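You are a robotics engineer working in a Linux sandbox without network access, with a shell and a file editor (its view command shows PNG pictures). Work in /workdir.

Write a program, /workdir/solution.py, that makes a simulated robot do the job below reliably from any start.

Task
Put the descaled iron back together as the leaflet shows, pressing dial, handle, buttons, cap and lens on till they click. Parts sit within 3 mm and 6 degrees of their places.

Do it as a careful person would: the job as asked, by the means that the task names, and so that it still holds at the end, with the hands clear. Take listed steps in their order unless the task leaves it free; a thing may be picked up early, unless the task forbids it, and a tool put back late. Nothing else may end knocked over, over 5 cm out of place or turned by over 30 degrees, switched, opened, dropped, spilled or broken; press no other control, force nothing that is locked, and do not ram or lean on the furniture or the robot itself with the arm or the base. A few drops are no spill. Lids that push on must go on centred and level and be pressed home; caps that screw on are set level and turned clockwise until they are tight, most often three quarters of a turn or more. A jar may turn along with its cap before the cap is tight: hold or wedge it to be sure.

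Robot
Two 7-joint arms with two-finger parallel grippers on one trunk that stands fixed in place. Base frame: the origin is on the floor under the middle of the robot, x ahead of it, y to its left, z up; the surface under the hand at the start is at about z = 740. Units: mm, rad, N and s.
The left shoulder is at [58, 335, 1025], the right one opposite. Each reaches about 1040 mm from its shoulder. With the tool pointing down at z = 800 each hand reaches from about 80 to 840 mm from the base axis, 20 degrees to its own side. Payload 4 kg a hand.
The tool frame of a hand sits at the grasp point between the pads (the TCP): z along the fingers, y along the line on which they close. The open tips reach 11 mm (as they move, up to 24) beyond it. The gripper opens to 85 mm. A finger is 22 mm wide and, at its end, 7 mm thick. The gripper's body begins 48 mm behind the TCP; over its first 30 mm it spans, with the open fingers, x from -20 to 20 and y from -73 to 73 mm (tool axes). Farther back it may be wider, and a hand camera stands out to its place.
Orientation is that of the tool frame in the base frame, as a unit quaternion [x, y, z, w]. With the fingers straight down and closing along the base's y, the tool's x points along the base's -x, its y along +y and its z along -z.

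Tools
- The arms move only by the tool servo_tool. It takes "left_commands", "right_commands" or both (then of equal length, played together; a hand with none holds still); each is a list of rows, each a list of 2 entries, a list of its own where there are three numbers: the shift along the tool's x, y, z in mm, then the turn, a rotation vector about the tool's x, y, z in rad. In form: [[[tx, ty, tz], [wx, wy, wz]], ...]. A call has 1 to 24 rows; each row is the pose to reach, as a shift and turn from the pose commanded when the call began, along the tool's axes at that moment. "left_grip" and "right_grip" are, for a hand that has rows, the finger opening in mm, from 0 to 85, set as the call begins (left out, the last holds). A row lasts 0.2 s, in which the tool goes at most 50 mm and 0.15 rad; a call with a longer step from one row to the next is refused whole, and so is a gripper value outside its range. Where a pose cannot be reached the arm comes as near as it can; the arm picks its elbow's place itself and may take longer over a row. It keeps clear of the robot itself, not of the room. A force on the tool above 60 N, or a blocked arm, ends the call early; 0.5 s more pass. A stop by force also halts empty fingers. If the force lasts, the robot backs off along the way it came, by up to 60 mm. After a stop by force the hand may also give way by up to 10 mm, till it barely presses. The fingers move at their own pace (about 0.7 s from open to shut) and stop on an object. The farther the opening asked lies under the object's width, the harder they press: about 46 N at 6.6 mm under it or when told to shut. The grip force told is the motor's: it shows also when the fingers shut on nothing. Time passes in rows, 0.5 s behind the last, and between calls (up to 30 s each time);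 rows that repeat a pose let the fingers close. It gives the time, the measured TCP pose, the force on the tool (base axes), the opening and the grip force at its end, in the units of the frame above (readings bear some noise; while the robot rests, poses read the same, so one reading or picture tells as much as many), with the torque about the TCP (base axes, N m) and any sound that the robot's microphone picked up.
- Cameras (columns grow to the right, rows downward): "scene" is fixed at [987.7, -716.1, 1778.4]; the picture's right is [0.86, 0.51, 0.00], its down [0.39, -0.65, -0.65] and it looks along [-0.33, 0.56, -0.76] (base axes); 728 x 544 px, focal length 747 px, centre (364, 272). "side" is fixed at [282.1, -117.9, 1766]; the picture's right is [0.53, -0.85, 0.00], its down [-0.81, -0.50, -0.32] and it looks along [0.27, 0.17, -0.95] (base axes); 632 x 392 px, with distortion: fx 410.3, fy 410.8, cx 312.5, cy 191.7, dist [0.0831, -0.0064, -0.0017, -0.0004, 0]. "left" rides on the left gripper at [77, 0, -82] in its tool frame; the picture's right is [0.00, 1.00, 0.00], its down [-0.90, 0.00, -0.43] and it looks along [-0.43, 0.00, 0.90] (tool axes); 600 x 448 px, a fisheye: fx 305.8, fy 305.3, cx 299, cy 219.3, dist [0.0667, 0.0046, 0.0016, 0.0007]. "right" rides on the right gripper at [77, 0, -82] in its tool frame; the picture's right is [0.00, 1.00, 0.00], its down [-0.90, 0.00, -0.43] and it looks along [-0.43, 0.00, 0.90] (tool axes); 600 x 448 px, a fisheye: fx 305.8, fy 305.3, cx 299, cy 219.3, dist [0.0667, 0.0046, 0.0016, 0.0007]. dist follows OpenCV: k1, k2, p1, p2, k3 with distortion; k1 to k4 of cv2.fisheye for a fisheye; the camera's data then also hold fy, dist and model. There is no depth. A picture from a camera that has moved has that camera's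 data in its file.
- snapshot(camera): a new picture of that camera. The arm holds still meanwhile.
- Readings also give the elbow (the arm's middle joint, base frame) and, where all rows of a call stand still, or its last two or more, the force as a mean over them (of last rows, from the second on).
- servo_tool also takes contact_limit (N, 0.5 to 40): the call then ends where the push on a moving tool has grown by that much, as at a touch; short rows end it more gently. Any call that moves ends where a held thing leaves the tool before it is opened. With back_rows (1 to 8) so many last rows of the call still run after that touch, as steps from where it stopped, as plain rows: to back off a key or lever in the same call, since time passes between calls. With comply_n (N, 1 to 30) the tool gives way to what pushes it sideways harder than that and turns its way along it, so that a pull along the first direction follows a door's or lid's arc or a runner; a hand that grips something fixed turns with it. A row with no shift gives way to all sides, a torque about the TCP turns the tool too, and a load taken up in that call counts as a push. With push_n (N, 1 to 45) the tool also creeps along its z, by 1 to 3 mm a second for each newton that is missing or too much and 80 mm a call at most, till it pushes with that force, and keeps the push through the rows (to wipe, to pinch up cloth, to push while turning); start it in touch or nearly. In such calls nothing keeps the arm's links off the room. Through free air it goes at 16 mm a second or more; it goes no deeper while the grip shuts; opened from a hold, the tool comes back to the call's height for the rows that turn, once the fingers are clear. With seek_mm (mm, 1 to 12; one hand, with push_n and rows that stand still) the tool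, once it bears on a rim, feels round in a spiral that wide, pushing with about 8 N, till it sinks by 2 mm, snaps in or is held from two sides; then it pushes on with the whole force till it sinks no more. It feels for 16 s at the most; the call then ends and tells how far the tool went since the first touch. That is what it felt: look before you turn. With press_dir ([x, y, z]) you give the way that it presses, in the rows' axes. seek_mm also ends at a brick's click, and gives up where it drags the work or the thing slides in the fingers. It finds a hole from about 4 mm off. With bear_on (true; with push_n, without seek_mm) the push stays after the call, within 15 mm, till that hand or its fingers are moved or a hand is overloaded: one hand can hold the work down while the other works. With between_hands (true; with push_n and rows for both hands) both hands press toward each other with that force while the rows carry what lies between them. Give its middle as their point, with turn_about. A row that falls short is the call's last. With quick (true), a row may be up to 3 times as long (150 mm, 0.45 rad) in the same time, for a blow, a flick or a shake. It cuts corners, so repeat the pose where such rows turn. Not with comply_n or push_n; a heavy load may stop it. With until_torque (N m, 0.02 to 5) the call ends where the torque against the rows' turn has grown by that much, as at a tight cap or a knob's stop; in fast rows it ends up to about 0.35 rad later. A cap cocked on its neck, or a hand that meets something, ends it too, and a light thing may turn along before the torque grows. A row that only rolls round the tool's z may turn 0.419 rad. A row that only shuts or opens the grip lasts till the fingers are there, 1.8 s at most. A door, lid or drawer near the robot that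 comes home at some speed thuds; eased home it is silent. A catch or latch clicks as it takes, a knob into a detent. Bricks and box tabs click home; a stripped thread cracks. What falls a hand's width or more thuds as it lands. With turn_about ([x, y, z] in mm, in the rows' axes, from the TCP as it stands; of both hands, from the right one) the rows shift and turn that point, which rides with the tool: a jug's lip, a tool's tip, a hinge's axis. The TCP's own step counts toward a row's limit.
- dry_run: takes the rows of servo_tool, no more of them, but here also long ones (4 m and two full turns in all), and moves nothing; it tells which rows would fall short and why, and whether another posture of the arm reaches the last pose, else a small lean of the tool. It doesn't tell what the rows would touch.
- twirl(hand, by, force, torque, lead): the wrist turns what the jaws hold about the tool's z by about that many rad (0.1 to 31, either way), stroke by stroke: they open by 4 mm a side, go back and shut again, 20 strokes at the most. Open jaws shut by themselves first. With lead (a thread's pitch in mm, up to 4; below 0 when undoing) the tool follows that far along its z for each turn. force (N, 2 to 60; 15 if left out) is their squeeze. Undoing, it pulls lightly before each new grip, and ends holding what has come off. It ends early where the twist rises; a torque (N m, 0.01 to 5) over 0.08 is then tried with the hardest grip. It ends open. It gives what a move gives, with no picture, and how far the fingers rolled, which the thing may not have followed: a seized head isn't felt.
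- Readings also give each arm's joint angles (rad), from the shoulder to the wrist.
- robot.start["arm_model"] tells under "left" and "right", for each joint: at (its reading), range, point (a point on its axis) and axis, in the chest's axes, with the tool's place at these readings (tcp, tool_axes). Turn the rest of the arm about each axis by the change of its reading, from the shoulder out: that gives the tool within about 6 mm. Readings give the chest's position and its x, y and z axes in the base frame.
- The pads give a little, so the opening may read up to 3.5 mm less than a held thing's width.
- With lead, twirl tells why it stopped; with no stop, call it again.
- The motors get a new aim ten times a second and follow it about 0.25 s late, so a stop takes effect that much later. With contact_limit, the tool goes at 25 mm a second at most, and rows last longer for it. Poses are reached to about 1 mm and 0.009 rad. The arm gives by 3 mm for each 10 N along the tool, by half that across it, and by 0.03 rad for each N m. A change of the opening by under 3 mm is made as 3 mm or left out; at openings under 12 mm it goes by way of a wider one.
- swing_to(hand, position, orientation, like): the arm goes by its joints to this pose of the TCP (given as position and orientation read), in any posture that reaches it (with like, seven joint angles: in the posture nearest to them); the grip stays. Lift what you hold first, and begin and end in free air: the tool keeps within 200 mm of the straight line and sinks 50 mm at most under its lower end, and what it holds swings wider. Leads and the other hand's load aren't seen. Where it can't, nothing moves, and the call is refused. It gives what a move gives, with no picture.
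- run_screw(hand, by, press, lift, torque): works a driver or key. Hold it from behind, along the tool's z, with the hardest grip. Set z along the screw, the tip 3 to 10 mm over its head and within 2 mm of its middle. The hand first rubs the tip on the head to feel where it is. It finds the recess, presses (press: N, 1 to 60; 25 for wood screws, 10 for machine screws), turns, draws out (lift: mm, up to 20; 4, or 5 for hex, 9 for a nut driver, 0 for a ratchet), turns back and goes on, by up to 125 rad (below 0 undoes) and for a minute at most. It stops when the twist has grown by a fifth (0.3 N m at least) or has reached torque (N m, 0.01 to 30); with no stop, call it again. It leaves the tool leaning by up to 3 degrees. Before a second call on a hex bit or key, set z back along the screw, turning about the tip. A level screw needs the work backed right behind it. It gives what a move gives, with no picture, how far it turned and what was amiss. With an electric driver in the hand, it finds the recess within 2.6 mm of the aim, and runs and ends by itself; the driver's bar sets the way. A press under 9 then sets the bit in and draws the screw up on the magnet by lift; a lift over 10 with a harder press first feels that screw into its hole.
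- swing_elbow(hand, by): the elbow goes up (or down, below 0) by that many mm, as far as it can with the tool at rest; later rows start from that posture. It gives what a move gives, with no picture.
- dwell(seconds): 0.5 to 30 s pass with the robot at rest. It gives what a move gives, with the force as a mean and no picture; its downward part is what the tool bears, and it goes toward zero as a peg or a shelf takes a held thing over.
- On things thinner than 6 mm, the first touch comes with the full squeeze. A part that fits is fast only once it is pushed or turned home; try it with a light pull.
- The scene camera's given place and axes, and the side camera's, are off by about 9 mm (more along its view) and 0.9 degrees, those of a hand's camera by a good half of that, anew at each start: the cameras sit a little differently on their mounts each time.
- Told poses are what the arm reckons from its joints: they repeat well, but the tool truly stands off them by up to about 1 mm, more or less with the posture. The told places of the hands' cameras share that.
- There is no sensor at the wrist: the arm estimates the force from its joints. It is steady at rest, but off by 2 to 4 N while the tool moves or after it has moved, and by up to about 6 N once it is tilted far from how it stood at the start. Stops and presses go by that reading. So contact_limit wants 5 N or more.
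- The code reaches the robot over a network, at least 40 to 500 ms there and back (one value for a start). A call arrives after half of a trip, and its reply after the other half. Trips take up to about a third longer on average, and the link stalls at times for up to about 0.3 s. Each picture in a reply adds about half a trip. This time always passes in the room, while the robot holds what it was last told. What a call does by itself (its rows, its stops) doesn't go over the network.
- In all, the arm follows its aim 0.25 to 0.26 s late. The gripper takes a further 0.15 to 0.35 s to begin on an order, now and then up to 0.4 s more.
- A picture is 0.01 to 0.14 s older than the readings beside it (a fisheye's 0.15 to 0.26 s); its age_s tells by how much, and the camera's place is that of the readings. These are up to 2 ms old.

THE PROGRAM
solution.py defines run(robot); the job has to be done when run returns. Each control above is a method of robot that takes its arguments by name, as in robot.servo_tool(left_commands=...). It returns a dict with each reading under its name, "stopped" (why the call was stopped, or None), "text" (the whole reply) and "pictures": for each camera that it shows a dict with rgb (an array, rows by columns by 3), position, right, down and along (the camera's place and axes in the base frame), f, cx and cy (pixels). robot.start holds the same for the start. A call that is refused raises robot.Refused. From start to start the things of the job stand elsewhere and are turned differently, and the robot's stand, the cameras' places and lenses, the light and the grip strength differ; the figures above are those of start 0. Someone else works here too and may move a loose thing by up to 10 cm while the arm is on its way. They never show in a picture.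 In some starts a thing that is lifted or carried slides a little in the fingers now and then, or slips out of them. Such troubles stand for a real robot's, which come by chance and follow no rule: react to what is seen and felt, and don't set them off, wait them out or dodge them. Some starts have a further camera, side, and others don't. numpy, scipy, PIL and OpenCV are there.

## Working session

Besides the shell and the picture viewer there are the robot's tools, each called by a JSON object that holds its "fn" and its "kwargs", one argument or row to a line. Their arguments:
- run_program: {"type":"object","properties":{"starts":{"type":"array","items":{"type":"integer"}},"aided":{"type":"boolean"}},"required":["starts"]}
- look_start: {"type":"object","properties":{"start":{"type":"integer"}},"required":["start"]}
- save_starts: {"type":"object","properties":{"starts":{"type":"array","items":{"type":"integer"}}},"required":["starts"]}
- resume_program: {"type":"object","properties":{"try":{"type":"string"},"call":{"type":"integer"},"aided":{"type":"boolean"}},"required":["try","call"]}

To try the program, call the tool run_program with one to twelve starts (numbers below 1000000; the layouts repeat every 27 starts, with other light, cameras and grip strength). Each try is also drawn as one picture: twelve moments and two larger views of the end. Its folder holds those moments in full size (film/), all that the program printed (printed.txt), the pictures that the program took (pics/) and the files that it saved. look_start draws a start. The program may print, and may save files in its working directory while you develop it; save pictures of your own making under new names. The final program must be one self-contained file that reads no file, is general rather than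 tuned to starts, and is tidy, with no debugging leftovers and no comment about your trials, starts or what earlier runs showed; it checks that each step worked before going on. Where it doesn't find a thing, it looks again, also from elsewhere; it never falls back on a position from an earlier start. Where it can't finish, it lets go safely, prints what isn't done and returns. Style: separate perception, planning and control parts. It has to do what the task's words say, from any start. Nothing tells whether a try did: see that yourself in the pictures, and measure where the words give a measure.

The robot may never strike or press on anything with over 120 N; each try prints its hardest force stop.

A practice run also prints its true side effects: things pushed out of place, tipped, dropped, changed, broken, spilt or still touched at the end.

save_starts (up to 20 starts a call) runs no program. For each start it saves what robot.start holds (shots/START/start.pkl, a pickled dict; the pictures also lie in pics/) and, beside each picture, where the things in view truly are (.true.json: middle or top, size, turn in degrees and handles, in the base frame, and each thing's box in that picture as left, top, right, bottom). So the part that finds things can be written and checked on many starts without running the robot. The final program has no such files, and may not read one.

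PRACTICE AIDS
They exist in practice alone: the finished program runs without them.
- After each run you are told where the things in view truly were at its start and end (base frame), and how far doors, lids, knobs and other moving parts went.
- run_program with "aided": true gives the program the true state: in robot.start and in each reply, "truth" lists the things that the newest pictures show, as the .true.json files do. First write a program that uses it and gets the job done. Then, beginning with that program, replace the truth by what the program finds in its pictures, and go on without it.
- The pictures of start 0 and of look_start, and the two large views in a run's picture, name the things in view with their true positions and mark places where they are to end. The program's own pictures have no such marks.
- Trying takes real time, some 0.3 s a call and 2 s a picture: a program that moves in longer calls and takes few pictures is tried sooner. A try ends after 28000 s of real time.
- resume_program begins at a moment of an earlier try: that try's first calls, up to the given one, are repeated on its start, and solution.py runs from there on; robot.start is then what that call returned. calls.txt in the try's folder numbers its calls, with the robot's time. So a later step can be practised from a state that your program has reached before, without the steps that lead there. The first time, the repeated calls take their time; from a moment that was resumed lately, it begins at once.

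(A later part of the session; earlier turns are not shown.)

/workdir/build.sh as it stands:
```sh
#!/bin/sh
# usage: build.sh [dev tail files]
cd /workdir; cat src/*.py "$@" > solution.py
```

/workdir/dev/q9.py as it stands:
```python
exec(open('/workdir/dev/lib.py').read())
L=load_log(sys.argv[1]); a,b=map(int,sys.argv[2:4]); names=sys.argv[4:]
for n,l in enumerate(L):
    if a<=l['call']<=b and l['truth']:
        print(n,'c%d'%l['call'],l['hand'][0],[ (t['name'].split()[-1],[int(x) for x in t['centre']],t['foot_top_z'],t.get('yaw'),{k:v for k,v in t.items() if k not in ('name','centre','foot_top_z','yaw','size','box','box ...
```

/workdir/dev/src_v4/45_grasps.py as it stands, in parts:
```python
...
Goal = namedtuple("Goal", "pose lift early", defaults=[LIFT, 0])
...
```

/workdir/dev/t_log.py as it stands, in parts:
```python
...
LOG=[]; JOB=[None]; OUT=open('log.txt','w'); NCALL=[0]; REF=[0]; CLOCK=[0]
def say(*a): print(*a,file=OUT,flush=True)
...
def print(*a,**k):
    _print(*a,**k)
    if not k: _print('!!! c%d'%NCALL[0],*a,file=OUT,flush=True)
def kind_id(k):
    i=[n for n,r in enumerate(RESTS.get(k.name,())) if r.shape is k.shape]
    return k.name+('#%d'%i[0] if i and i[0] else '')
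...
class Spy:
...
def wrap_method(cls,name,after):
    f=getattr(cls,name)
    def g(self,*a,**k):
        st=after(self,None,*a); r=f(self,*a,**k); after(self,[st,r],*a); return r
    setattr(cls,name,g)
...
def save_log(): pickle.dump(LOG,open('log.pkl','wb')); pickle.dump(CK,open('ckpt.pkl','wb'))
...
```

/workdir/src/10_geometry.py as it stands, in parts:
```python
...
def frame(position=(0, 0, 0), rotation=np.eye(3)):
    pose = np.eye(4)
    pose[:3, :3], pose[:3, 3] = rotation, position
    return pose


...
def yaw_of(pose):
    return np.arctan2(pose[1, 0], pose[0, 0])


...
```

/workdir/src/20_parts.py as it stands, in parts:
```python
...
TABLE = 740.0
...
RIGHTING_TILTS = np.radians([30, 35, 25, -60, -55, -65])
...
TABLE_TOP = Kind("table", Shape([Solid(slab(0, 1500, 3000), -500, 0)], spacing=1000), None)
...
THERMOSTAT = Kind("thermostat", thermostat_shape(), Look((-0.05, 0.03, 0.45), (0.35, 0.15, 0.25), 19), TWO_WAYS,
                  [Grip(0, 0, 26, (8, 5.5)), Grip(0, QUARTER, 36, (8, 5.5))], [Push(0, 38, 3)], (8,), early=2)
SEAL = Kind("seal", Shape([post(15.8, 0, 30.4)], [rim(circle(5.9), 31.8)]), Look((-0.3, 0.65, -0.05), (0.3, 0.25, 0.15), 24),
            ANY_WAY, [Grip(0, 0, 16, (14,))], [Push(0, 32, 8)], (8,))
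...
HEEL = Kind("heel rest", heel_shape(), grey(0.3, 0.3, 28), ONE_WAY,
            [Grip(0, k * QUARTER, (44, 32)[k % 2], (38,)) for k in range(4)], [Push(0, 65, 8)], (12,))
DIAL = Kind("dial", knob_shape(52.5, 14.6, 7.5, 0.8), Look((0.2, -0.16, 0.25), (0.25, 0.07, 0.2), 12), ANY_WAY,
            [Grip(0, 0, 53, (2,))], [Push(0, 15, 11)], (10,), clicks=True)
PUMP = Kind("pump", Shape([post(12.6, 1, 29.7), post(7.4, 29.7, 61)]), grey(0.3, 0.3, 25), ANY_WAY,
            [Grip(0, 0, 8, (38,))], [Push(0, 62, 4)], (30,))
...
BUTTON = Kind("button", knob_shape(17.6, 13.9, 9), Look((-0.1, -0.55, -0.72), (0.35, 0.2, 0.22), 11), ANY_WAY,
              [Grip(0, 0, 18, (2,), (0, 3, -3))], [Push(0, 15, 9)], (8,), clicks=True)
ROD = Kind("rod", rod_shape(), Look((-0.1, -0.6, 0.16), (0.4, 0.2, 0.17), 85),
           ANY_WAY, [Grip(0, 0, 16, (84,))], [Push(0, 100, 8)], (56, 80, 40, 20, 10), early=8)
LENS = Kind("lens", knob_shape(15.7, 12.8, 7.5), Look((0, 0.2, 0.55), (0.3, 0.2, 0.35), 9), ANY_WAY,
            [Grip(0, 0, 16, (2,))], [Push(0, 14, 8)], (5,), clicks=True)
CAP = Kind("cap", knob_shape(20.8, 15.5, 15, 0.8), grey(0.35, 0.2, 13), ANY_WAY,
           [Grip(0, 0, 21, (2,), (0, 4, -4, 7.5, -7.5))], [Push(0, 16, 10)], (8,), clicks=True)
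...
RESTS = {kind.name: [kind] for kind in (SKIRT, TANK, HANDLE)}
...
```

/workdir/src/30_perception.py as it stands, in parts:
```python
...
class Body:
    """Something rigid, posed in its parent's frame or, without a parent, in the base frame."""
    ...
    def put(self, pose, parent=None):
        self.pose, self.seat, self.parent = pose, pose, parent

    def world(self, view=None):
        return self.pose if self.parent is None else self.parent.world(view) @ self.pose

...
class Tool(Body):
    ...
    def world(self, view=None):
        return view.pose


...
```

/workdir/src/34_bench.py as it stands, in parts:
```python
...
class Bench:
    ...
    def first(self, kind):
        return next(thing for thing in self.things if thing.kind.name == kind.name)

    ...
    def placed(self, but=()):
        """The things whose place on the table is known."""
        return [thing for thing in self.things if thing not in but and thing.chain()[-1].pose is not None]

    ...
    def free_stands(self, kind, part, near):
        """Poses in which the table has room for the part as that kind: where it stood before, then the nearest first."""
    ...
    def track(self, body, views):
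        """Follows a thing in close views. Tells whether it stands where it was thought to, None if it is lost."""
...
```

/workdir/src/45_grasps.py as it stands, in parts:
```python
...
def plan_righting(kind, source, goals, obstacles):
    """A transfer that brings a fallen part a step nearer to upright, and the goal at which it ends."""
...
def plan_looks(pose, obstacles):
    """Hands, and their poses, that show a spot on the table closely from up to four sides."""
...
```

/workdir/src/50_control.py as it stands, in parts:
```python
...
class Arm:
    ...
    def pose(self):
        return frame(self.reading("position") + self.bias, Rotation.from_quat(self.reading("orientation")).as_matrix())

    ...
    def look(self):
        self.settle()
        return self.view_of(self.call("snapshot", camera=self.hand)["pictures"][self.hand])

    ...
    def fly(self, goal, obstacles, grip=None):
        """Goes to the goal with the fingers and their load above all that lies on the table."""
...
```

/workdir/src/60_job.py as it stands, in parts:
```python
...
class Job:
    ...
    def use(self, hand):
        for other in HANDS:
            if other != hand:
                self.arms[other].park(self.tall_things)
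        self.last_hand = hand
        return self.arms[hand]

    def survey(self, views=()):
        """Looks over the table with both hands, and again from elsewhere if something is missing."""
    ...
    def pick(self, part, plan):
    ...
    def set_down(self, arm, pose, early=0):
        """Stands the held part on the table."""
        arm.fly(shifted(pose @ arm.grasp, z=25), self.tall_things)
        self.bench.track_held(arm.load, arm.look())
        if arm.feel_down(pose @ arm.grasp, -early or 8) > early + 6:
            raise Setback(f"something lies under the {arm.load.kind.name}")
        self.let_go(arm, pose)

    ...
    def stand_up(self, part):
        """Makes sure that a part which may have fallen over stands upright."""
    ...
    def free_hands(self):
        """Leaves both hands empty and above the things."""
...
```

```bash
cd /workdir; cat > dev/x/e4.py <<'E'

STARTS={504.4:0,490.2:1,484.7:2,484.9:3,487.8:4,445.1:5,513.1:6,494.8:7,449.4:8,481.9:9,419.3:10,519.5:11,494.6:12,495.2:13}
TODO={0:[(SEAL,1),(CAP,2),(PUMP,1)],2:[(ROD,1),(BUTTON,1),(THERMOSTAT,1)],3:[(LENS,1),(HEEL,1),(DIAL,2)],10:[(SEAL,2),(BUTTON,2),(ROD,1)],
      11:[(PUMP,1),(CAP,1),(LENS,2)],12:[(THERMOSTAT,1),(HEEL,1),(SEAL,1)]}
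def a_insp(j,st,part):
    if st is None: return len(LOG),kind_id(part.kind),part.world()
    keep_=[]
    say('  INSPECT',st[0][1],'->',kind_id(part.kind),'views',list(range(st[0][0],len(LOG))),part.world()[:3,3],'yaw%.0f'%np.degrees(yaw_of(part.world())),tr(part),'t%.0f'%CLOCK[0]); save_log()
def tr(part):
    nm=part.kind.name.split()[-1]
    for l in LOG[::-1]:
        T=[t for t in l['truth'] or () if t['name'].split()[-1]==nm]
        if T: return [([int(x) for x in t['centre']],t['foot_top_z'],t.get('yaw'),t.get('tilt')) for t in T]
wrap_method(Job,'inspect',a_insp)
def knock(j,part,n):
    b=j.bench; rests=RESTS[part.kind.name]
    for k in range(n):
        nxt=rests[k+1] if k+1<len(rests) else rests[-1]; true=part.kind
        part.kind=true._replace(righted=nxt,grips=[g._replace(tilts=RIGHTING_TILTS) for g in true.grips])
        obstacles=b.placed([part])+[Body(TABLE_TOP,frame((0,0,TABLE)))]
        S=b.free_stands(nxt,part,np.array([600,0]))[1:]
        plan,goal=plan_righting(part.kind,part.world(),[Goal(s,early=20) for s in S],obstacles)
        if plan is None: part.kind=true; say('no knock'); return
        arm=j.pick(part,plan); j.set_down(arm,goal.pose@plan.goal_turn,plan.early)
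        if k+1<n:
            v=arm.look(); part.kind=nxt
            for hand,tool in plan_looks(part.pose,b.placed())[:2]:
                a=j.use(hand); a.fly(tool,j.tall_things,grip=85); b.track(part,[a.look()])
def assemble(j):
    s=STARTS[min(STARTS,key=lambda x:abs(x-j.arms['left'].robot.start['left_position'][0]))]
    j.survey([a.first_view for a in j.arms.values()]); parts=[]
    for kind,n in TODO[s]:
        part=j.bench.first(kind); parts.append(part)
        try: knock(j,part,n)
        except Setback as e: print('knock',e); j.free_hands()
    for p in parts: p.put(None); p.kind=RESTS[p.kind.name][0]
    j.survey(); say('TRUTH',[tr(p) for p in parts])
    for p in parts:
        for k in range(2):
            try:
                if p.pose is None: print('missing',p.kind.name); break
                j.stand_up(p); break
            except Setback as e: print('up',e); j.free_hands(); j.survey()
Job.assemble=assemble
E
./build.sh dev/t_log.py dev/x/e4.py; python3 -c "import solution" && rm -f log.txt; grep -n "tilt" shots/0/pics/*.true.json | head -3; python3 dev/q9.py 027_start4 600 640 cap | head -5
```

```text
shots/0/pics/000_left.true.json:1:{"time_s": 0.0, "things": [{"name": "steel iron soleplate", "centre": [656.0, 58.0, 762.0], "size": [226.0, 112.0, 44.0], "yaw": -92.0, "tilt": 0, "foot_top_z": [740.0, 784.0], "box": [128, 229, 282, 302]}, {"name": "cream thermostat", "centre": [630.0, -149.0, 759.0], "size": [36.0, 26.0, 38.0], "yaw": -167.0, "tilt": 0, "foot_top_z": [740.0, 778.0], "box": [59, 233, 85, 263]}, {"name": "red steam seal", "centre": [449.0, 216.0, 756.0], "size": [16.0, 16.0, 32.0], "yaw": 25.0, "tilt": 0, "foot_top_z": [740.0, 772.0], "box": [309, 97, 325, 114]}, {"name": "dark heat skirt", "centre": [662.0, 266.0, 748.0], "size":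 [220.0, 110.0, 16.0], "yaw": -2.0, "tilt": 0, "foot_top_z": [740.0, 756.0], "box": [312, 191, 403, 331]}, {"name": "teal water tank", "centre": [744.0, -214.0, 767.0], "size": [102.0, 79.0, 54.0], "yaw": 159.0, "tilt": 0, "foot_top_z": [740.0, 794.0], "box": [38, 276, 93, 347]}, {"name": "white heel rest", "centre": [714.0, 461.0, 772.0], "size": [38.0, 95.0, 65.0], "yaw": -117.0, "tilt": 0, "foot_top_z": [740.0, 805.0], "box": [446, 263, 502, 329]}, {"name": "white piston pump", "centre": [491.0, 86.0, 777.0], "size": [12.0, 12.0, 62.0], "yaw": -91.0, "tilt": 0, "foot_top_z": [746.0, 808.0], "box": [178, 142, 204, 164]}, {"name": "white piston pump", "centre": [490.0, 36.0, 777.0], "size": [12.0, 12.0, 62.0], "yaw": -91.0, "tilt": 0, "foot_top_z": [746.0, 808.0], "box": [133, 144, 162, 165]}, {"name": "green anti-scale rod", "centre": [489.0, -15.0, 796.0], "size": [16.0, 16.0, 100.0], "yaw": -91.0, "tilt": 1, "foot_top_z": [746.0, 846.0], "box": [67, 153, 113, 183]}, {"name": "yellow heat dial", "centre": [530.0, -163.0, 747.0], "size": [54.0, 54.0, 15.0], "yaw": 136.0, "tilt": 0, "foot_top_z": [740.0, 755.0], "box": [28, 165, 64, 205]}, {"name": "iron handle", "centre": [482.0, 342.0, 755.0], "size": [172.0, 48.0, 30.0], "yaw": 94.0, "tilt": 0, "foot_top_z": [740.0, 770.0], "box": [350, 107, 501, 170]}, {"name": "blue pump button", "centre": [580.0, -342.0, 747.0], "size": [18.0, 18.0, 15.0], "yaw": -123.0, "tilt": 0, "foot_top_z": [740.0, 755.0], "box": [-21, 212, -9, 225]}, {"name": "blue pump button", "centre": [536.0, -338.0, 747.0], "size": [18.0, 18.0, 15.0], "yaw": 68.0, "tilt": 0, "foot_top_z": [740.0, 755.0], "box": [-29, 187, -16, 201]}, {"name": "white filler cap", "centre": [780.0, -52.0, 748.0], "size": [22.0, 22.0, 16.0], "yaw": 98.0, "tilt": 0, "foot_top_z":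 [740.0, 756.0], "box": [142, 318, 152, 331]}, {"name": "orange pilot lens", "centre": [567.0, 46.0, 747.0], "size": [16.0, 16.0, 14.0], "yaw": -121.0, "tilt": 0, "foot_top_z": [740.0, 754.0], "box": [171, 200, 187, 214]}, {"name": "wooden parts rack", "centre": [491.0, 61.0, 760.0], "size": [190.0, 40.0, 40.0], "yaw": -91.0, "tilt": 0, "foot_top_z": [740.0, 780.0], "box": [96, 124, 263, 170]}]}
shots/0/pics/000_right.true.json:1:{"time_s": 0.0, "things": [{"name": "steel iron soleplate", "centre": [656.0, 58.0, 762.0], "size": [226.0, 112.0, 44.0], "yaw": -92.0, "tilt": 0, "foot_top_z": [740.0, 784.0], "box": [405, 227, 551, 302]}, {"name": "cream thermostat", "centre": [630.0, -149.0, 759.0], "size": [36.0, 26.0, 38.0], "yaw": -167.0, "tilt": 0, "foot_top_z": [740.0, 778.0], "box": [327, 236, 353, 269]}, {"name": "red steam seal", "centre": [449.0, 216.0, 756.0], "size": [16.0, 16.0, 32.0], "yaw": 25.0, "tilt": 0, "foot_top_z": [740.0, 772.0], "box": [592, 121, 619, 140]}, {"name": "dark heat skirt", "centre": [662.0, 266.0, 748.0], "size": [220.0, 110.0, 16.0], "yaw": -2.0, "tilt": 0, "foot_top_z": [740.0, 756.0], "box": [549, 195, 624, 315]}, {"name": "teal water tank", "centre": [744.0, -214.0, 767.0], "size": [102.0, 79.0, 54.0], "yaw": 159.0, "tilt": 0, "foot_top_z": [740.0, 794.0], "box": [253, 289, 308, 366]}, {"name": "white heel rest", "centre": [714.0, 461.0, 772.0], "size": [38.0, 95.0, 65.0], "yaw": -117.0, "tilt": 0, "foot_top_z": [740.0, 805.0], "box": [609, 252, 658, 307]}, {"name": "white piston pump", "centre": [491.0, 86.0, 777.0], "size": [12.0, 12.0, 62.0], "yaw": -91.0, "tilt": 0, "foot_top_z": [746.0, 808.0], "box": [529, 149, 562, 168]}, {"name": "white piston pump", "centre": [490.0, 36.0, 777.0], "size": [12.0, 12.0, 62.0], "yaw": -91.0, "tilt":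 0, "foot_top_z": [746.0, 808.0], "box": [497, 144, 529, 165]}, {"name": "green anti-scale rod", "centre": [489.0, -15.0, 796.0], "size": [16.0, 16.0, 100.0], "yaw": -91.0, "tilt": 1, "foot_top_z": [746.0, 846.0], "box": [470, 147, 514, 177]}, {"name": "yellow heat dial", "centre": [530.0, -163.0, 747.0], "size": [54.0, 54.0, 15.0], "yaw": 136.0, "tilt": 0, "foot_top_z": [740.0, 755.0], "box": [308, 151, 357, 199]}, {"name": "iron handle", "centre": [482.0, 342.0, 755.0], "size": [172.0, 48.0, 30.0], "yaw": 94.0, "tilt": 0, "foot_top_z": [740.0, 770.0], "box": [601, 132, 679, 185]}, {"name": "blue pump button", "centre": [580.0, -342.0, 747.0], "size": [18.0, 18.0, 15.0], "yaw": -123.0, "tilt": 0, "foot_top_z": [740.0, 755.0], "box": [176, 207, 193, 226]}, {"name": "blue pump button", "centre": [536.0, -338.0, 747.0], "size": [18.0, 18.0, 15.0], "yaw": 68.0, "tilt": 0, "foot_top_z": [740.0, 755.0], "box": [173, 173, 191, 191]}, {"name": "white filler cap", "centre": [780.0, -52.0, 748.0], "size": [22.0, 22.0, 16.0], "yaw": 98.0, "tilt": 0, "foot_top_z": [740.0, 756.0], "box": [387, 324, 404, 341]}, {"name": "orange pilot lens", "centre": [567.0, 46.0, 747.0], "size": [16.0, 16.0, 14.0], "yaw": -121.0, "tilt": 0, "foot_top_z": [740.0, 754.0], "box": [482, 198, 498, 213]}, {"name": "wooden parts rack", "centre": [491.0, 61.0, 760.0], "size": [190.0, 40.0, 40.0], "yaw": -91.0, "tilt": 0, "foot_top_z": [740.0, 780.0], "box": [437, 124, 572, 173]}]}
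shots/0/pics/000_scene.true.json:1:{"time_s": 0.0, "things": [{"name": "steel iron soleplate", "centre": [656.0, 58.0, 762.0], "size": [226.0, 112.0, 44.0], "yaw": -92.0, "tilt": 0, "foot_top_z": [740.0, 784.0], "box": [394, 237, 485, 336]}, {"name": "cream thermostat", "centre": [630.0, -149.0, 759.0], "size": [36.0, 26.0, 38.0], "yaw": -167.0, "tilt": 0, "foot_top_z": [740.0, 778.0], "box": [342, 357, 368, 380]}, {"name": "red steam seal", "centre": [449.0, 216.0, 756.0], "size": [16.0, 16.0, 32.0], "yaw": 25.0, "tilt": 0, "foot_top_z": [740.0, 772.0], "box": [368, 182, 376, 199]}, {"name": "dark heat skirt", "centre": [662.0, 266.0, 748.0], "size": [220.0, 110.0, 16.0], "yaw": -2.0, "tilt": 0, "foot_top_z": [740.0, 756.0], "box": [418, 178, 534, 243]}, {"name": "teal water tank", "centre": [744.0, -214.0, 767.0], "size": [102.0, 79.0, 54.0], "yaw": 159.0, "tilt": 0, "foot_top_z": [740.0, 794.0], "box": [375, 402, 439, 473]}, {"name": "white heel rest", "centre": [714.0, 461.0, 772.0], "size": [38.0, 95.0, 65.0], "yaw": -117.0, "tilt": 0, "foot_top_z": [740.0, 805.0], "box": [524, 141, 567, 185]}, {"name": "white piston pump", "centre": [491.0, 86.0, 777.0], "size": [12.0, 12.0, 62.0], "yaw": -91.0, "tilt": 0, "foot_top_z": [746.0, 808.0], "box": [352, 220, 359, 241]}, {"name": "white piston pump", "centre": [490.0, 36.0, 777.0], "size": [12.0, 12.0, 62.0], "yaw": -91.0, "tilt": 0, "foot_top_z": [746.0, 808.0], "box": [337, 237, 345, 259]}, {"name": "green anti-scale rod", "centre": [489.0, -15.0, 796.0], "size": [16.0, 16.0, 100.0], "yaw": -91.0, "tilt": 1, "foot_top_z": [746.0, 846.0], "box": [318, 240, 329, 269]}, {"name": "yellow heat dial", "centre": [530.0, -163.0, 747.0], "size": [54.0, 54.0, 15.0], "yaw": 136.0, "tilt": 0, "foot_top_z": [740.0, 755.0], "box": [282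, 333, 315, 365]}, {"name": "iron handle", "centre": [482.0, 342.0, 755.0], "size": [172.0, 48.0, 30.0], "yaw": 94.0, "tilt": 0, "foot_top_z": [740.0, 770.0], "box": [390, 130, 441, 194]}, {"name": "blue pump button", "centre": [580.0, -342.0, 747.0], "size": [18.0, 18.0, 15.0], "yaw": -123.0, "tilt": 0, "foot_top_z": [740.0, 755.0], "box": [253, 441, 266, 456]}, {"name": "blue pump button", "centre": [536.0, -338.0, 747.0], "size": [18.0, 18.0, 15.0], "yaw": 68.0, "tilt": 0, "foot_top_z": [740.0, 755.0], "box": [231, 425, 244, 440]}, {"name": "white filler cap", "centre": [780.0, -52.0, 748.0], "size": [22.0, 22.0, 16.0], "yaw": 98.0, "tilt": 0, "foot_top_z": [740.0, 756.0], "box": [458, 356, 472, 372]}, {"name": "orange pilot lens", "centre": [567.0, 46.0, 747.0], "size": [16.0, 16.0, 14.0], "yaw": -121.0, "tilt": 0, "foot_top_z": [740.0, 754.0], "box": [377, 268, 386, 280]}, {"name": "wooden parts rack", "centre": [491.0, 61.0, 760.0], "size": [190.0, 40.0, 40.0], "yaw": -91.0, "tilt": 0, "foot_top_z": [740.0, 780.0], "box": [311, 216, 385, 294]}]}
116 c600 r [('cap', [492, -328, 748], [740.0, 756.0], -154.0, {'tilt': 0})]
117 c603 r [('cap', [492, -328, 748], [740.0, 756.0], -154.0, {'tilt': 0})]
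```

{"fn": "run_program", "kwargs": {
  "starts": [0,2,3,10,11,12],
  "aided": true
}}

```text
start 0: the program ran to its end; ended at 415 s after 179 calls; force stops 0; side effects: none; picture: runs/029_start0/film.png
truly, at the start (base frame, mm): steel iron soleplate middle [656.0, 58.0, 762.0], turned -92.0 degrees; cream thermostat middle [630.0, -149.0, 759.0], turned -167.0 degrees; red steam seal middle [449.0, 216.0, 756.0], turned 25.0 degrees; dark heat skirt middle [662.0, 266.0, 748.0], turned -2.0 degrees; teal water tank middle [744.0, -214.0, 767.0], turned 159.0 degrees; white heel rest middle [714.0, 461.0, 772.0], turned -117.0 degrees; white piston pump middle [491.0, 86.0, 777.0], turned -91.0 degrees; white piston pump middle [490.0, 36.0, 777.0], turned -91.0 degrees; green anti-scale rod middle [489.0, -15.0, 796.0], turned -91.0 degrees; yellow heat dial middle [530.0, -163.0, 747.0], turned 136.0 degrees; iron handle middle [482.0, 342.0, 755.0], turned 94.0 degrees; blue pump button middle [580.0, -342.0, 747.0], turned -123.0 degrees; blue pump button middle [536.0, -338.0, 747.0], turned 68.0 degrees; white filler cap middle [780.0, -52.0, 748.0], turned 98.0 degrees; orange pilot lens middle [567.0, 46.0, 747.0], turned -121.0 degrees; wooden parts rack middle [491.0, 61.0, 760.0], turned -91.0 degrees
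truly, at the end (base frame, mm): steel iron soleplate middle [656.0, 58.0, 762.0], turned -92.0 degrees; cream thermostat middle [630.0, -149.0, 759.0], turned -167.0 degrees; red steam seal middle [449.0, 218.0, 756.0], turned -172.0 degrees; dark heat skirt middle [662.0, 266.0, 748.0], turned -2.0 degrees; teal water tank middle [744.0, -214.0, 767.0], turned 159.0 degrees; white heel rest middle [714.0, 461.0, 772.0], turned -117.0 degrees; white piston pump middle [588.0, -72.0, 746.0], turned 135.0 degrees; white piston pump middle [490.0, 36.0, 777.0], turned -91.0 degrees; green anti-scale rod middle [489.0, -15.0, 796.0], turned -91.0 degrees; yellow heat dial middle [530.0, -163.0, 747.0], turned 136.0 degrees; iron handle middle [482.0, 342.0, 755.0], turned 94.0 degrees; blue pump button middle [580.0, -342.0, 747.0], turned -123.0 degrees; blue pump button middle [536.0, -338.0, 747.0], turned 68.0 degrees; white filler cap middle [558.0, -38.0, 751.0], turned 135.0 degrees; orange pilot lens middle [567.0, 46.0, 747.0], turned -121.0 degrees; wooden parts rack middle [491.0, 61.0, 760.0], turned -91.0 degrees
up the right arm falls short of its goal
<run_path>.Setback: the right arm falls short of its goal

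start 2: the program ran to its end; ended at 548 s after 198 calls; force stops 0; side effects: none; picture: runs/029_start2/film.png
truly, at the start (base frame, mm): steel iron soleplate middle [630.0, 146.0, 762.0], turned 102.0 degrees; cream thermostat middle [481.0, -284.0, 759.0], turned 66.0 degrees; red steam seal middle [577.0, -37.0, 756.0], turned -139.0 degrees; dark heat skirt middle [598.0, 481.0, 748.0], turned 88.0 degrees; teal water tank middle [699.0, -97.0, 767.0], turned -28.0 degrees; white heel rest middle [713.0, 422.0, 772.0], turned 20.0 degrees; white piston pump middle [511.0, 88.0, 777.0], turned -89.0 degrees; white piston pump middle [512.0, 38.0, 777.0], turned -89.0 degrees; green anti-scale rod middle [513.0, -13.0, 796.0], turned -89.0 degrees; yellow heat dial middle [647.0, -258.0, 747.0], turned -126.0 degrees; iron handle middle [464.0, 509.0, 755.0], turned -103.0 degrees; blue pump button middle [465.0, -171.0, 747.0], turned -144.0 degrees; blue pump button middle [477.0, 297.0, 747.0], turned 52.0 degrees; white filler cap middle [890.0, -75.0, 748.0], turned 66.0 degrees; orange pilot lens middle [461.0, -62.0, 747.0], turned 163.0 degrees; wooden parts rack middle [512.0, 63.0, 760.0], turned -89.0 degrees
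truly, at the end (base frame, mm): steel iron soleplate middle [630.0, 146.0, 762.0], turned 102.0 degrees; cream thermostat middle [524.0, -63.0, 753.0], turned 132.0 degrees; red steam seal middle [577.0, -37.0, 756.0], turned -139.0 degrees; dark heat skirt middle [598.0, 481.0, 748.0], turned 88.0 degrees; teal water tank middle [699.0, -97.0, 767.0], turned -28.0 degrees; white heel rest middle [713.0, 422.0, 772.0], turned 20.0 degrees; white piston pump middle [512.0, 89.0, 777.0], turned -88.0 degrees; white piston pump middle [513.0, 39.0, 777.0], turned -88.0 degrees; green anti-scale rod middle [516.0, -13.0, 796.0], turned 155.0 degrees; yellow heat dial middle [647.0, -258.0, 747.0], turned -126.0 degrees; iron handle middle [464.0, 509.0, 755.0], turned -103.0 degrees; blue pump button middle [465.0, -171.0, 747.0], turned -144.0 degrees; blue pump button middle [516.0, 217.0, 747.0], turned 53.0 degrees; white filler cap middle [890.0, -75.0, 748.0], turned 66.0 degrees; orange pilot lens middle [461.0, -62.0, 747.0], turned 163.0 degrees
knock the button is not where it was
missing thermostat
Not done: thermostat, seal, skirt, tank, heel rest, dial, pump, pump, handle, button, button, rod, lens, cap.

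start 3: the program ran to its end; ended at 999 s after 416 calls; force stops 0; side effects: none; picture: runs/029_start3/film.png
truly, at the start (base frame, mm): steel iron soleplate middle [718.0, 99.0, 762.0], turned -81.0 degrees; cream thermostat middle [648.0, -260.0, 759.0], turned 99.0 degrees; red steam seal middle [599.0, 102.0, 756.0], turned 18.0 degrees; dark heat skirt middle [682.0, 322.0, 748.0], turned 6.0 degrees; teal water tank middle [537.0, -299.0, 767.0], turned 163.0 degrees; white heel rest middle [549.0, 469.0, 772.0], turned 146.0 degrees; white piston pump middle [501.0, 61.0, 777.0], turned -106.0 degrees; white piston pump middle [487.0, 13.0, 777.0], turned -106.0 degrees; green anti-scale rod middle [474.0, -36.0, 796.0], turned -106.0 degrees; yellow heat dial middle [819.0, -170.0, 747.0], turned -179.0 degrees; iron handle middle [485.0, 315.0, 755.0], turned 113.0 degrees; blue pump button middle [581.0, -49.0, 747.0], turned 168.0 degrees; blue pump button middle [743.0, -74.0, 747.0], turned 118.0 degrees; white filler cap middle [556.0, 182.0, 748.0], turned 20.0 degrees; orange pilot lens middle [650.0, -141.0, 747.0], turned -58.0 degrees; wooden parts rack middle [494.0, 37.0, 760.0], turned -106.0 degrees
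truly, at the end (base frame, mm): steel iron soleplate middle [718.0, 99.0, 762.0], turned -81.0 degrees; cream thermostat middle [648.0, -260.0, 759.0], turned 99.0 degrees; red steam seal middle [599.0, 101.0, 756.0], turned 17.0 degrees; dark heat skirt middle [682.0, 322.0, 748.0], turned 6.0 degrees; teal water tank middle [537.0, -299.0, 767.0], turned 163.0 degrees; white heel rest middle [651.0, -40.0, 772.0], turned 135.0 degrees; white piston pump middle [501.0, 61.0, 777.0], turned -106.0 degrees; white piston pump middle [487.0, 13.0, 777.0], turned -106.0 degrees; green anti-scale rod middle [474.0, -36.0, 796.0], turned -106.0 degrees; yellow heat dial middle [531.0, -67.0, 747.0], turned -86.0 degrees; iron handle middle [485.0, 315.0, 755.0], turned 113.0 degrees; blue pump button middle [581.0, -49.0, 747.0], turned 168.0 degrees; blue pump button middle [743.0, -74.0, 747.0], turned 118.0 degrees; white filler cap middle [556.0, 182.0, 748.0], turned 20.0 degrees; orange pilot lens middle [591.0, -10.0, 748.0], turned -179.0 degrees
up no hand can right the lens
up no hand can right the lens
Not done: thermostat, seal, skirt, tank, heel rest, dial, pump, pump, handle, button, button, rod, lens, cap.

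start 10: the program ran to its end; ended at 471 s after 223 calls; force stops 0; side effects: ir seal on the floor; picture: runs/029_start10/film.png
truly, at the start (base frame, mm): steel iron soleplate middle [660.0, 81.0, 762.0], turned 95.0 degrees; cream thermostat middle [474.0, -304.0, 759.0], turned -121.0 degrees; red steam seal middle [467.0, 256.0, 756.0], turned -88.0 degrees; dark heat skirt middle [698.0, 309.0, 748.0], turned -11.0 degrees; teal water tank middle [755.0, -126.0, 767.0], turned 112.0 degrees; white heel rest middle [650.0, 462.0, 772.0], turned -89.0 degrees; white piston pump middle [537.0, 114.0, 777.0], turned -86.0 degrees; white piston pump middle [540.0, 64.0, 777.0], turned -86.0 degrees; green anti-scale rod middle [544.0, 13.0, 796.0], turned -86.0 degrees; yellow heat dial middle [522.0, -97.0, 747.0], turned -109.0 degrees; iron handle middle [516.0, 388.0, 755.0], turned -78.0 degrees; blue pump button middle [460.0, 143.0, 747.0], turned 57.0 degrees; blue pump button middle [631.0, -105.0, 747.0], turned 2.0 degrees; white filler cap middle [623.0, -171.0, 748.0], turned 87.0 degrees; orange pilot lens middle [476.0, 79.0, 747.0], turned -92.0 degrees; wooden parts rack middle [539.0, 89.0, 760.0], turned -86.0 degrees
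truly, at the end (base frame, mm): 
knock the button is not where it was
up the right arm stopped in row 19 (right hand): the held thing left the tool; the commanded pose is now the measured one
TypeError: 'NoneType' object is not subscriptable

start 11: the program ran to its end; ended at 787 s after 297 calls; force stops 0; side effects: none; picture: runs/029_start11/film.png
truly, at the start (base frame, mm): steel iron soleplate middle [631.0, -41.0, 762.0], turned -99.0 degrees; cream thermostat middle [760.0, -477.0, 759.0], turned 18.0 degrees; red steam seal middle [566.0, 255.0, 756.0], turned -131.0 degrees; dark heat skirt middle [676.0, 165.0, 748.0], turned 0.0 degrees; teal water tank middle [619.0, -465.0, 767.0], turned -155.0 degrees; white heel rest middle [707.0, 322.0, 772.0], turned -173.0 degrees; white piston pump middle [488.0, 64.0, 777.0], turned -92.0 degrees; white piston pump middle [486.0, 14.0, 777.0], turned -92.0 degrees; green anti-scale rod middle [484.0, -37.0, 796.0], turned -92.0 degrees; yellow heat dial middle [502.0, -250.0, 747.0], turned 33.0 degrees; iron handle middle [456.0, 311.0, 755.0], turned -122.0 degrees; blue pump button middle [464.0, -166.0, 747.0], turned 169.0 degrees; blue pump button middle [601.0, -238.0, 747.0], turned 133.0 degrees; white filler cap middle [750.0, -142.0, 748.0], turned -85.0 degrees; orange pilot lens middle [820.0, -326.0, 747.0], turned -91.0 degrees; wooden parts rack middle [487.0, 39.0, 760.0], turned -92.0 degrees
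truly, at the end (base frame, mm): steel iron soleplate middle [631.0, -41.0, 762.0], turned -99.0 degrees; cream thermostat middle [760.0, -477.0, 759.0], turned 18.0 degrees; red steam seal middle [566.0, 255.0, 756.0], turned -131.0 degrees; dark heat skirt middle [676.0, 165.0, 748.0], turned 0.0 degrees; teal water tank middle [619.0, -465.0, 767.0], turned -155.0 degrees; white heel rest middle [707.0, 322.0, 772.0], turned -173.0 degrees; white piston pump middle [560.0, -8.0, 771.0], turned 63.0 degrees; white piston pump middle [486.0, 14.0, 777.0], turned -92.0 degrees; green anti-scale rod middle [484.0, -37.0, 796.0], turned -92.0 degrees; yellow heat dial middle [502.0, -250.0, 747.0], turned 33.0 degrees; iron handle middle [456.0, 311.0, 755.0], turned -122.0 degrees; blue pump button middle [464.0, -166.0, 747.0], turned 169.0 degrees; blue pump button middle [601.0, -238.0, 747.0], turned 133.0 degrees; white filler cap middle [563.0, 51.0, 751.0], turned -1.0 degrees; orange pilot lens middle [556.0, 31.0, 747.0], turned 56.0 degrees
knock the right arm stopped in row 18 (right hand): the held thing left the tool; the commanded pose is now the measured one
up no hand can right the cap
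up no hand can right the cap
Not done: thermostat, seal, skirt, tank, heel rest, dial, pump, pump, handle, button, button, rod, lens, cap.

start 12: the program ran to its end; ended at 203 s after 80 calls; force stops 0; side effects: none; picture: runs/029_start12/film.png
truly, at the start (base frame, mm): steel iron soleplate middle [696.0, 59.0, 762.0], turned 87.0 degrees; cream thermostat middle [401.0, -252.0, 759.0], turned -38.0 degrees; red steam seal middle [601.0, 197.0, 756.0], turned -121.0 degrees; dark heat skirt middle [598.0, 357.0, 748.0], turned -95.0 degrees; teal water tank middle [546.0, 32.0, 767.0], turned -166.0 degrees; white heel rest middle [777.0, 359.0, 772.0], turned 83.0 degrees; white piston pump middle [421.0, 71.0, 777.0], turned -82.0 degrees; white piston pump middle [428.0, 22.0, 777.0], turned -82.0 degrees; green anti-scale rod middle [436.0, -29.0, 796.0], turned -82.0 degrees; yellow heat dial middle [673.0, -147.0, 747.0], turned 129.0 degrees; iron handle middle [493.0, 265.0, 755.0], turned 92.0 degrees; blue pump button middle [585.0, -334.0, 747.0], turned 58.0 degrees; blue pump button middle [568.0, -191.0, 747.0], turned -28.0 degrees; white filler cap middle [506.0, -293.0, 748.0], turned 31.0 degrees; orange pilot lens middle [459.0, -239.0, 747.0], turned -164.0 degrees; wooden parts rack middle [425.0, 47.0, 760.0], turned -82.0 degrees
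truly, at the end (base frame, mm): steel iron soleplate middle [696.0, 59.0, 762.0], turned 87.0 degrees; cream thermostat middle [591.0, -39.0, 758.0], turned 44.0 degrees; red steam seal middle [529.0, -39.0, 747.0], turned 135.0 degrees; dark heat skirt middle [598.0, 357.0, 748.0], turned -95.0 degrees; teal water tank middle [546.0, 32.0, 767.0], turned -166.0 degrees; white heel rest middle [777.0, 359.0, 772.0], turned 83.0 degrees; white piston pump middle [421.0, 71.0, 777.0], turned -82.0 degrees; white piston pump middle [428.0, 22.0, 777.0], turned -82.0 degrees; green anti-scale rod middle [436.0, -29.0, 796.0], turned -82.0 degrees; yellow heat dial middle [673.0, -147.0, 747.0], turned 129.0 degrees; iron handle middle [493.0, 265.0, 755.0], turned 92.0 degrees; blue pump button middle [585.0, -334.0, 747.0], turned 58.0 degrees; blue pump button middle [568.0, -191.0, 747.0], turned -28.0 degrees; white filler cap middle [506.0, -293.0, 748.0], turned 31.0 degrees; orange pilot lens middle [459.0, -239.0, 747.0], turned -164.0 degrees; wooden parts rack middle [425.0, 47.0, 760.0], turned -82.0 degrees
<run_path>.Setback: the left arm falls short of its goal
```

```bash
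cd /workdir; for s in 0 12; do echo "=== $s"; grep -v "^  track\|^  held" runs/029_start$s/log.txt | cut -c1-330; done
```

```text
=== 0
STOCK [0, 11] 131s dial 529,-163/0 skir 662,265/-2 sole 656,57/-91 hand 481,342/94 leaf 841,119/0 tank 745,-214/159 heel 713,461/-116 rack 488,-15/-91 seal 447,216/0 butt 535,-338/0 butt 580,-343/0 ther 630,-149/12 lens 566,46/0 cap 779,-52/0
## seal left cost14 tilt35 early10 c33 t63
    c41 l 7.0 w29.9 miss [-0.2 -0.1 -1.2] z-1.2 F [1 1 1]  
    c42 l w12.8 miss [-0.1 -0.1 -0.8] z-0.8 F [2 1 2]  
  SET DOWN seal [590. -10.]
    c50 l 7.0 w12.8 miss [-0.1 -0.4 -0.2] z9.8 F [ 2 -1 -1]  
## cap left cost23 tilt35 early2 c52 t128
    c60 l 7.0 w34.9 miss [ 0.2 -0.2 -0.4] z-0.4 F [ 0 -2  2]  
    c61 l w21.6 miss [ 0.4 -0.1  0.3] z0.3 F [ 0 -1  1]  
  SET DOWN cap [560. -40.]
    c69 l 7.0 w21.6 miss [-0.6  0.1 -0.9] z1.1 F [ 4  1 -1]  
no knock
## pump left cost17 tilt35 early12 c82 t187
    c91 l 7.0 w22.4 miss [ 0.4 -0.4 -0.5] z-0.5 F [-1 -1  1]  
    c92 l w8.0 miss [ 0.3 -0.4 -0.4] z-0.4 F [-1 -1  1]  
  SET DOWN pump [590. -70.]
    c100 l 7.0 w8.0 miss [-0.   0.   0.4] z12.4 F [-2 -1  0]  
STOCK [27, 36] 63s dial 529,-163/0 skir 662,266/-2 sole 656,57/-91 hand 481,342/94 leaf 841,119/0 tank 745,-214/159 heel 713,461/-116 rack 489,-15/-91 seal#1 588,-8/90 butt 535,-338/0 butt 580,-343/0 ther 630,-149/12 lens 566,46/0 cap#1 558,-38/43 pump#1 588,-71/-134
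TRUTH [[([589, -8, 747], [737.0, 758.0], 0.0, 90)], [([558, -38, 751], [739.0, 763.0], 135.0, 90)], [([588, -72, 746], [738.0, 755.0], 135.0, 90), ([490, 36, 777], [746.0, 808.0], -91.0, 0)]]
  INSPECT seal#1 -> seal#1 views [37, 38, 39, 40] [588.2  -9.7 740. ] yaw90 [([589, -8, 747], [737.0, 758.0], 0.0, 90)] t367
## seal#1 right cost14 tilt25 early0 c152 t367
    c159 r 7.0 w29.6 miss [ 0.1 -0.2 -0.7] z-0.7 F [-2 -1  2]  
    c160 r w12.1 miss [ 0.2  0.  -0.2] z-0.2 F [-2 -1  2]  
  SET DOWN seal [447.7 216.3]
    c168 r 7.0 w12.1 miss [0.2 0.3 8.5] z0.5 F [0 0 3]  T
    c171 r w20.1 miss [-13.8 233.6 -29.3] z127.9 F [1 1 3] SHORT right hand out of reach, approached as far as the arm can: row 3 (row 3: the arm would meet the other arm; short by 13.0 mm and 0.0 rad)
    c172 swing_elbow []
    c173 r w20.1 miss [-48.8 296.2 -32.7] z132.7 F [0 1 2] SHORT right hand out of reach, approached as far as the arm can: row 1 (row 1: the arm would meet the other arm; short by 8.0 mm and 0.0 rad)
    c174 r w20.1 miss [-48.6 295.9 -33. ] z132.4 F [0 1 2] SHORT right hand out of reach, approached as far as the arm can: row 1 (row 1: the arm would meet the other arm; short by 8.0 mm and 0.0 rad)
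!!! c174 up the right arm falls short of its goal
    c177 r w85.2 miss [-68.7 279.2 -40.3] z132.5 F [0 1 2] SHORT right hand out of reach, approached as far as the arm can: row 1 (row 1: the arm would meet the other arm; short by 10.0 mm and 0.0 rad)
    c178 r w85.2 miss [-68.7 279.2 -40.3] z132.5 F [0 1 2] SHORT right hand out of reach, approached as far as the arm can: row 1 (row 1: the arm would meet the other arm; short by 10.0 mm and 0.0 rad)
    c179 r w85.2 miss [-68.7 279.2 -40.3] z132.5 F [0 1 2] SHORT right hand out of reach, approached as far as the arm can: row 1 (row 1: the arm would meet the other arm; short by 10.0 mm and 0.0 rad)
Traceback (most recent call last):
  File "solution.py", line 1993, in assemble
    j.stand_up(p); break
    ~~~~~~~~~~^^^
  File "solution.py", line 1698, in stand_up
    self.inspect(part)
    ~~~~~~~~~~~~^^^^^^
  File "solution.py", line 1874, in g
    st=after(self,None,*a); r=f(self,*a,**k); after(self,[st,r],*a); return r
                              ~^^^^^^^^^^^^^
  File "solution.py", line 1669, in inspect
    arm = self.use(hand)
  File "solution.py", line 1473, in use
    self.arms[other].park(self.tall_things)
    ~~~~~~~~~~~~~~~~~~~~~^^^^^^^^^^^^^^^^^^
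  File "solution.py", line 1369, in park
    self.fly(frame((450, 520 * side, TABLE + 250), pointing_down(np.pi * side)), obstacles)
    ~~~~~~~~^^^^^^^^^^^^^^^^^^^^^^^^^^^^^^^^^^^^^^^^^^^^^^^^^^^^^^^^^^^^^^^^^^^^^^^^^^^^^^^
  File "solution.py", line 1364, in fly
    raise Setback(f"the {self.hand} arm falls short of its goal")
<run_path>.Setback: the right arm falls short of its goal

During handling of the above exception, another exception occurred:

Traceback (most recent call last):
  File "solution.py", line 1948, in run
    try: _run(Spy(robot))
         ~~~~^^^^^^^^^^^^
  File "solution.py", line 1820, in run
    job.assemble()
    ~~~~~~~~~~~~^^
  File "solution.py", line 1994, in assemble
    except Setback as e: print('up',e); j.free_hands(); j.survey()
                                                        ~~~~~~~~^^
  File "solution.py", line 1485, in survey
    arm.fly(pose, self.tall_things, grip=85)
    ~~~~~~~^^^^^^^^^^^^^^^^^^^^^^^^^^^^^^^^^
  File "solution.py", line 1364, in fly
    raise Setback(f"the {self.hand} arm falls short of its goal")
<run_path>.Setback: the right arm falls short of its goal

!!! c179 <run_path>.Setback: the right arm falls short of its goal
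END c179 t415 cpu108 rss537
=== 12
STOCK [0, 11] 129s dial 673,-147/0 skir 597,355/-94 sole 696,58/87 hand 492,264/92 leaf 813,55/5 tank 546,31/-165 heel 776,358/-96 rack 436,-29/-81 seal 601,196/0 butt 568,-192/0 butt 585,-336/0 ther 401,-253/142 lens 458,-241/0 cap 506,-294/0
## thermostat left cost2 tilt30 early0 c33 t66
    c42 l 7.0 w40.3 miss [-0.2 -0.1 -0.7] z-0.7 F [0 0 1]  
    c43 l w25.7 miss [-0.1 -0.2  0.7] z0.7 F [0 0 1]  
  SET DOWN thermostat [590. -40.]
    c52 l 7.0 w25.7 miss [ 0.2 -0.8  8.6] z0.6 F [-3  2  0]  T
no knock
## seal left cost13 tilt30 early10 c54 t147
    c62 l 7.0 w31.3 miss [ 0.4 -0.3 -0.6] z-0.6 F [-1  1  1]  
    c63 l w12.7 miss [ 0.3 -0.1 -0.5] z-0.5 F [-1  1  1]  
  SET DOWN seal [530. -40.]
    c71 l 7.0 w12.7 miss [-0.1 -0.6 -0.9] z9.1 F [-2  0 -1]  
    c75 l w85.2 miss [ -25.3 -119.   -21.3] z212.9 F [-2  0  0] SHORT left hand out of reach, approached as far as the arm can: row 8 (row 8: joint 6, 7 at its end (1 is at the shoulder); short by 24.0 mm and 0.122 rad)
    c76 swing_elbow []
    c77 l w85.2 miss [ -26.6 -118.9  -21. ] z213.2 F [-2 -1  1] SHORT left hand out of reach, approached as far as the arm can: row 1 (row 1: joint 6, 7 at its end (1 is at the shoulder); short by 23.0 mm and 0.122 rad)
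    c78 swing_elbow []
    c79 l w85.2 miss [ -27.4 -118.6  -20.8] z213.4 F [ 0 -3  1] SHORT left hand out of reach, approached as far as the arm can: row 1 (row 1: joint 6, 7 at its end (1 is at the shoulder); short by 23.0 mm and 0.122 rad)
    c80 swing_elbow []
Traceback (most recent call last):
  File "solution.py", line 1948, in run
    try: _run(Spy(robot))
         ~~~~^^^^^^^^^^^^
  File "solution.py", line 1820, in run
    job.assemble()
    ~~~~~~~~~~~~^^
  File "solution.py", line 1988, in assemble
    j.survey(); say('TRUTH',[tr(p) for p in parts])
    ~~~~~~~~^^
  File "solution.py", line 1485, in survey
    arm.fly(pose, self.tall_things, grip=85)
    ~~~~~~~^^^^^^^^^^^^^^^^^^^^^^^^^^^^^^^^^
  File "solution.py", line 1364, in fly
    raise Setback(f"the {self.hand} arm falls short of its goal")
<run_path>.Setback: the left arm falls short of its goal

!!! c80 <run_path>.Setback: the left arm falls short of its goal
END c80 t203 cpu53 rss473
```

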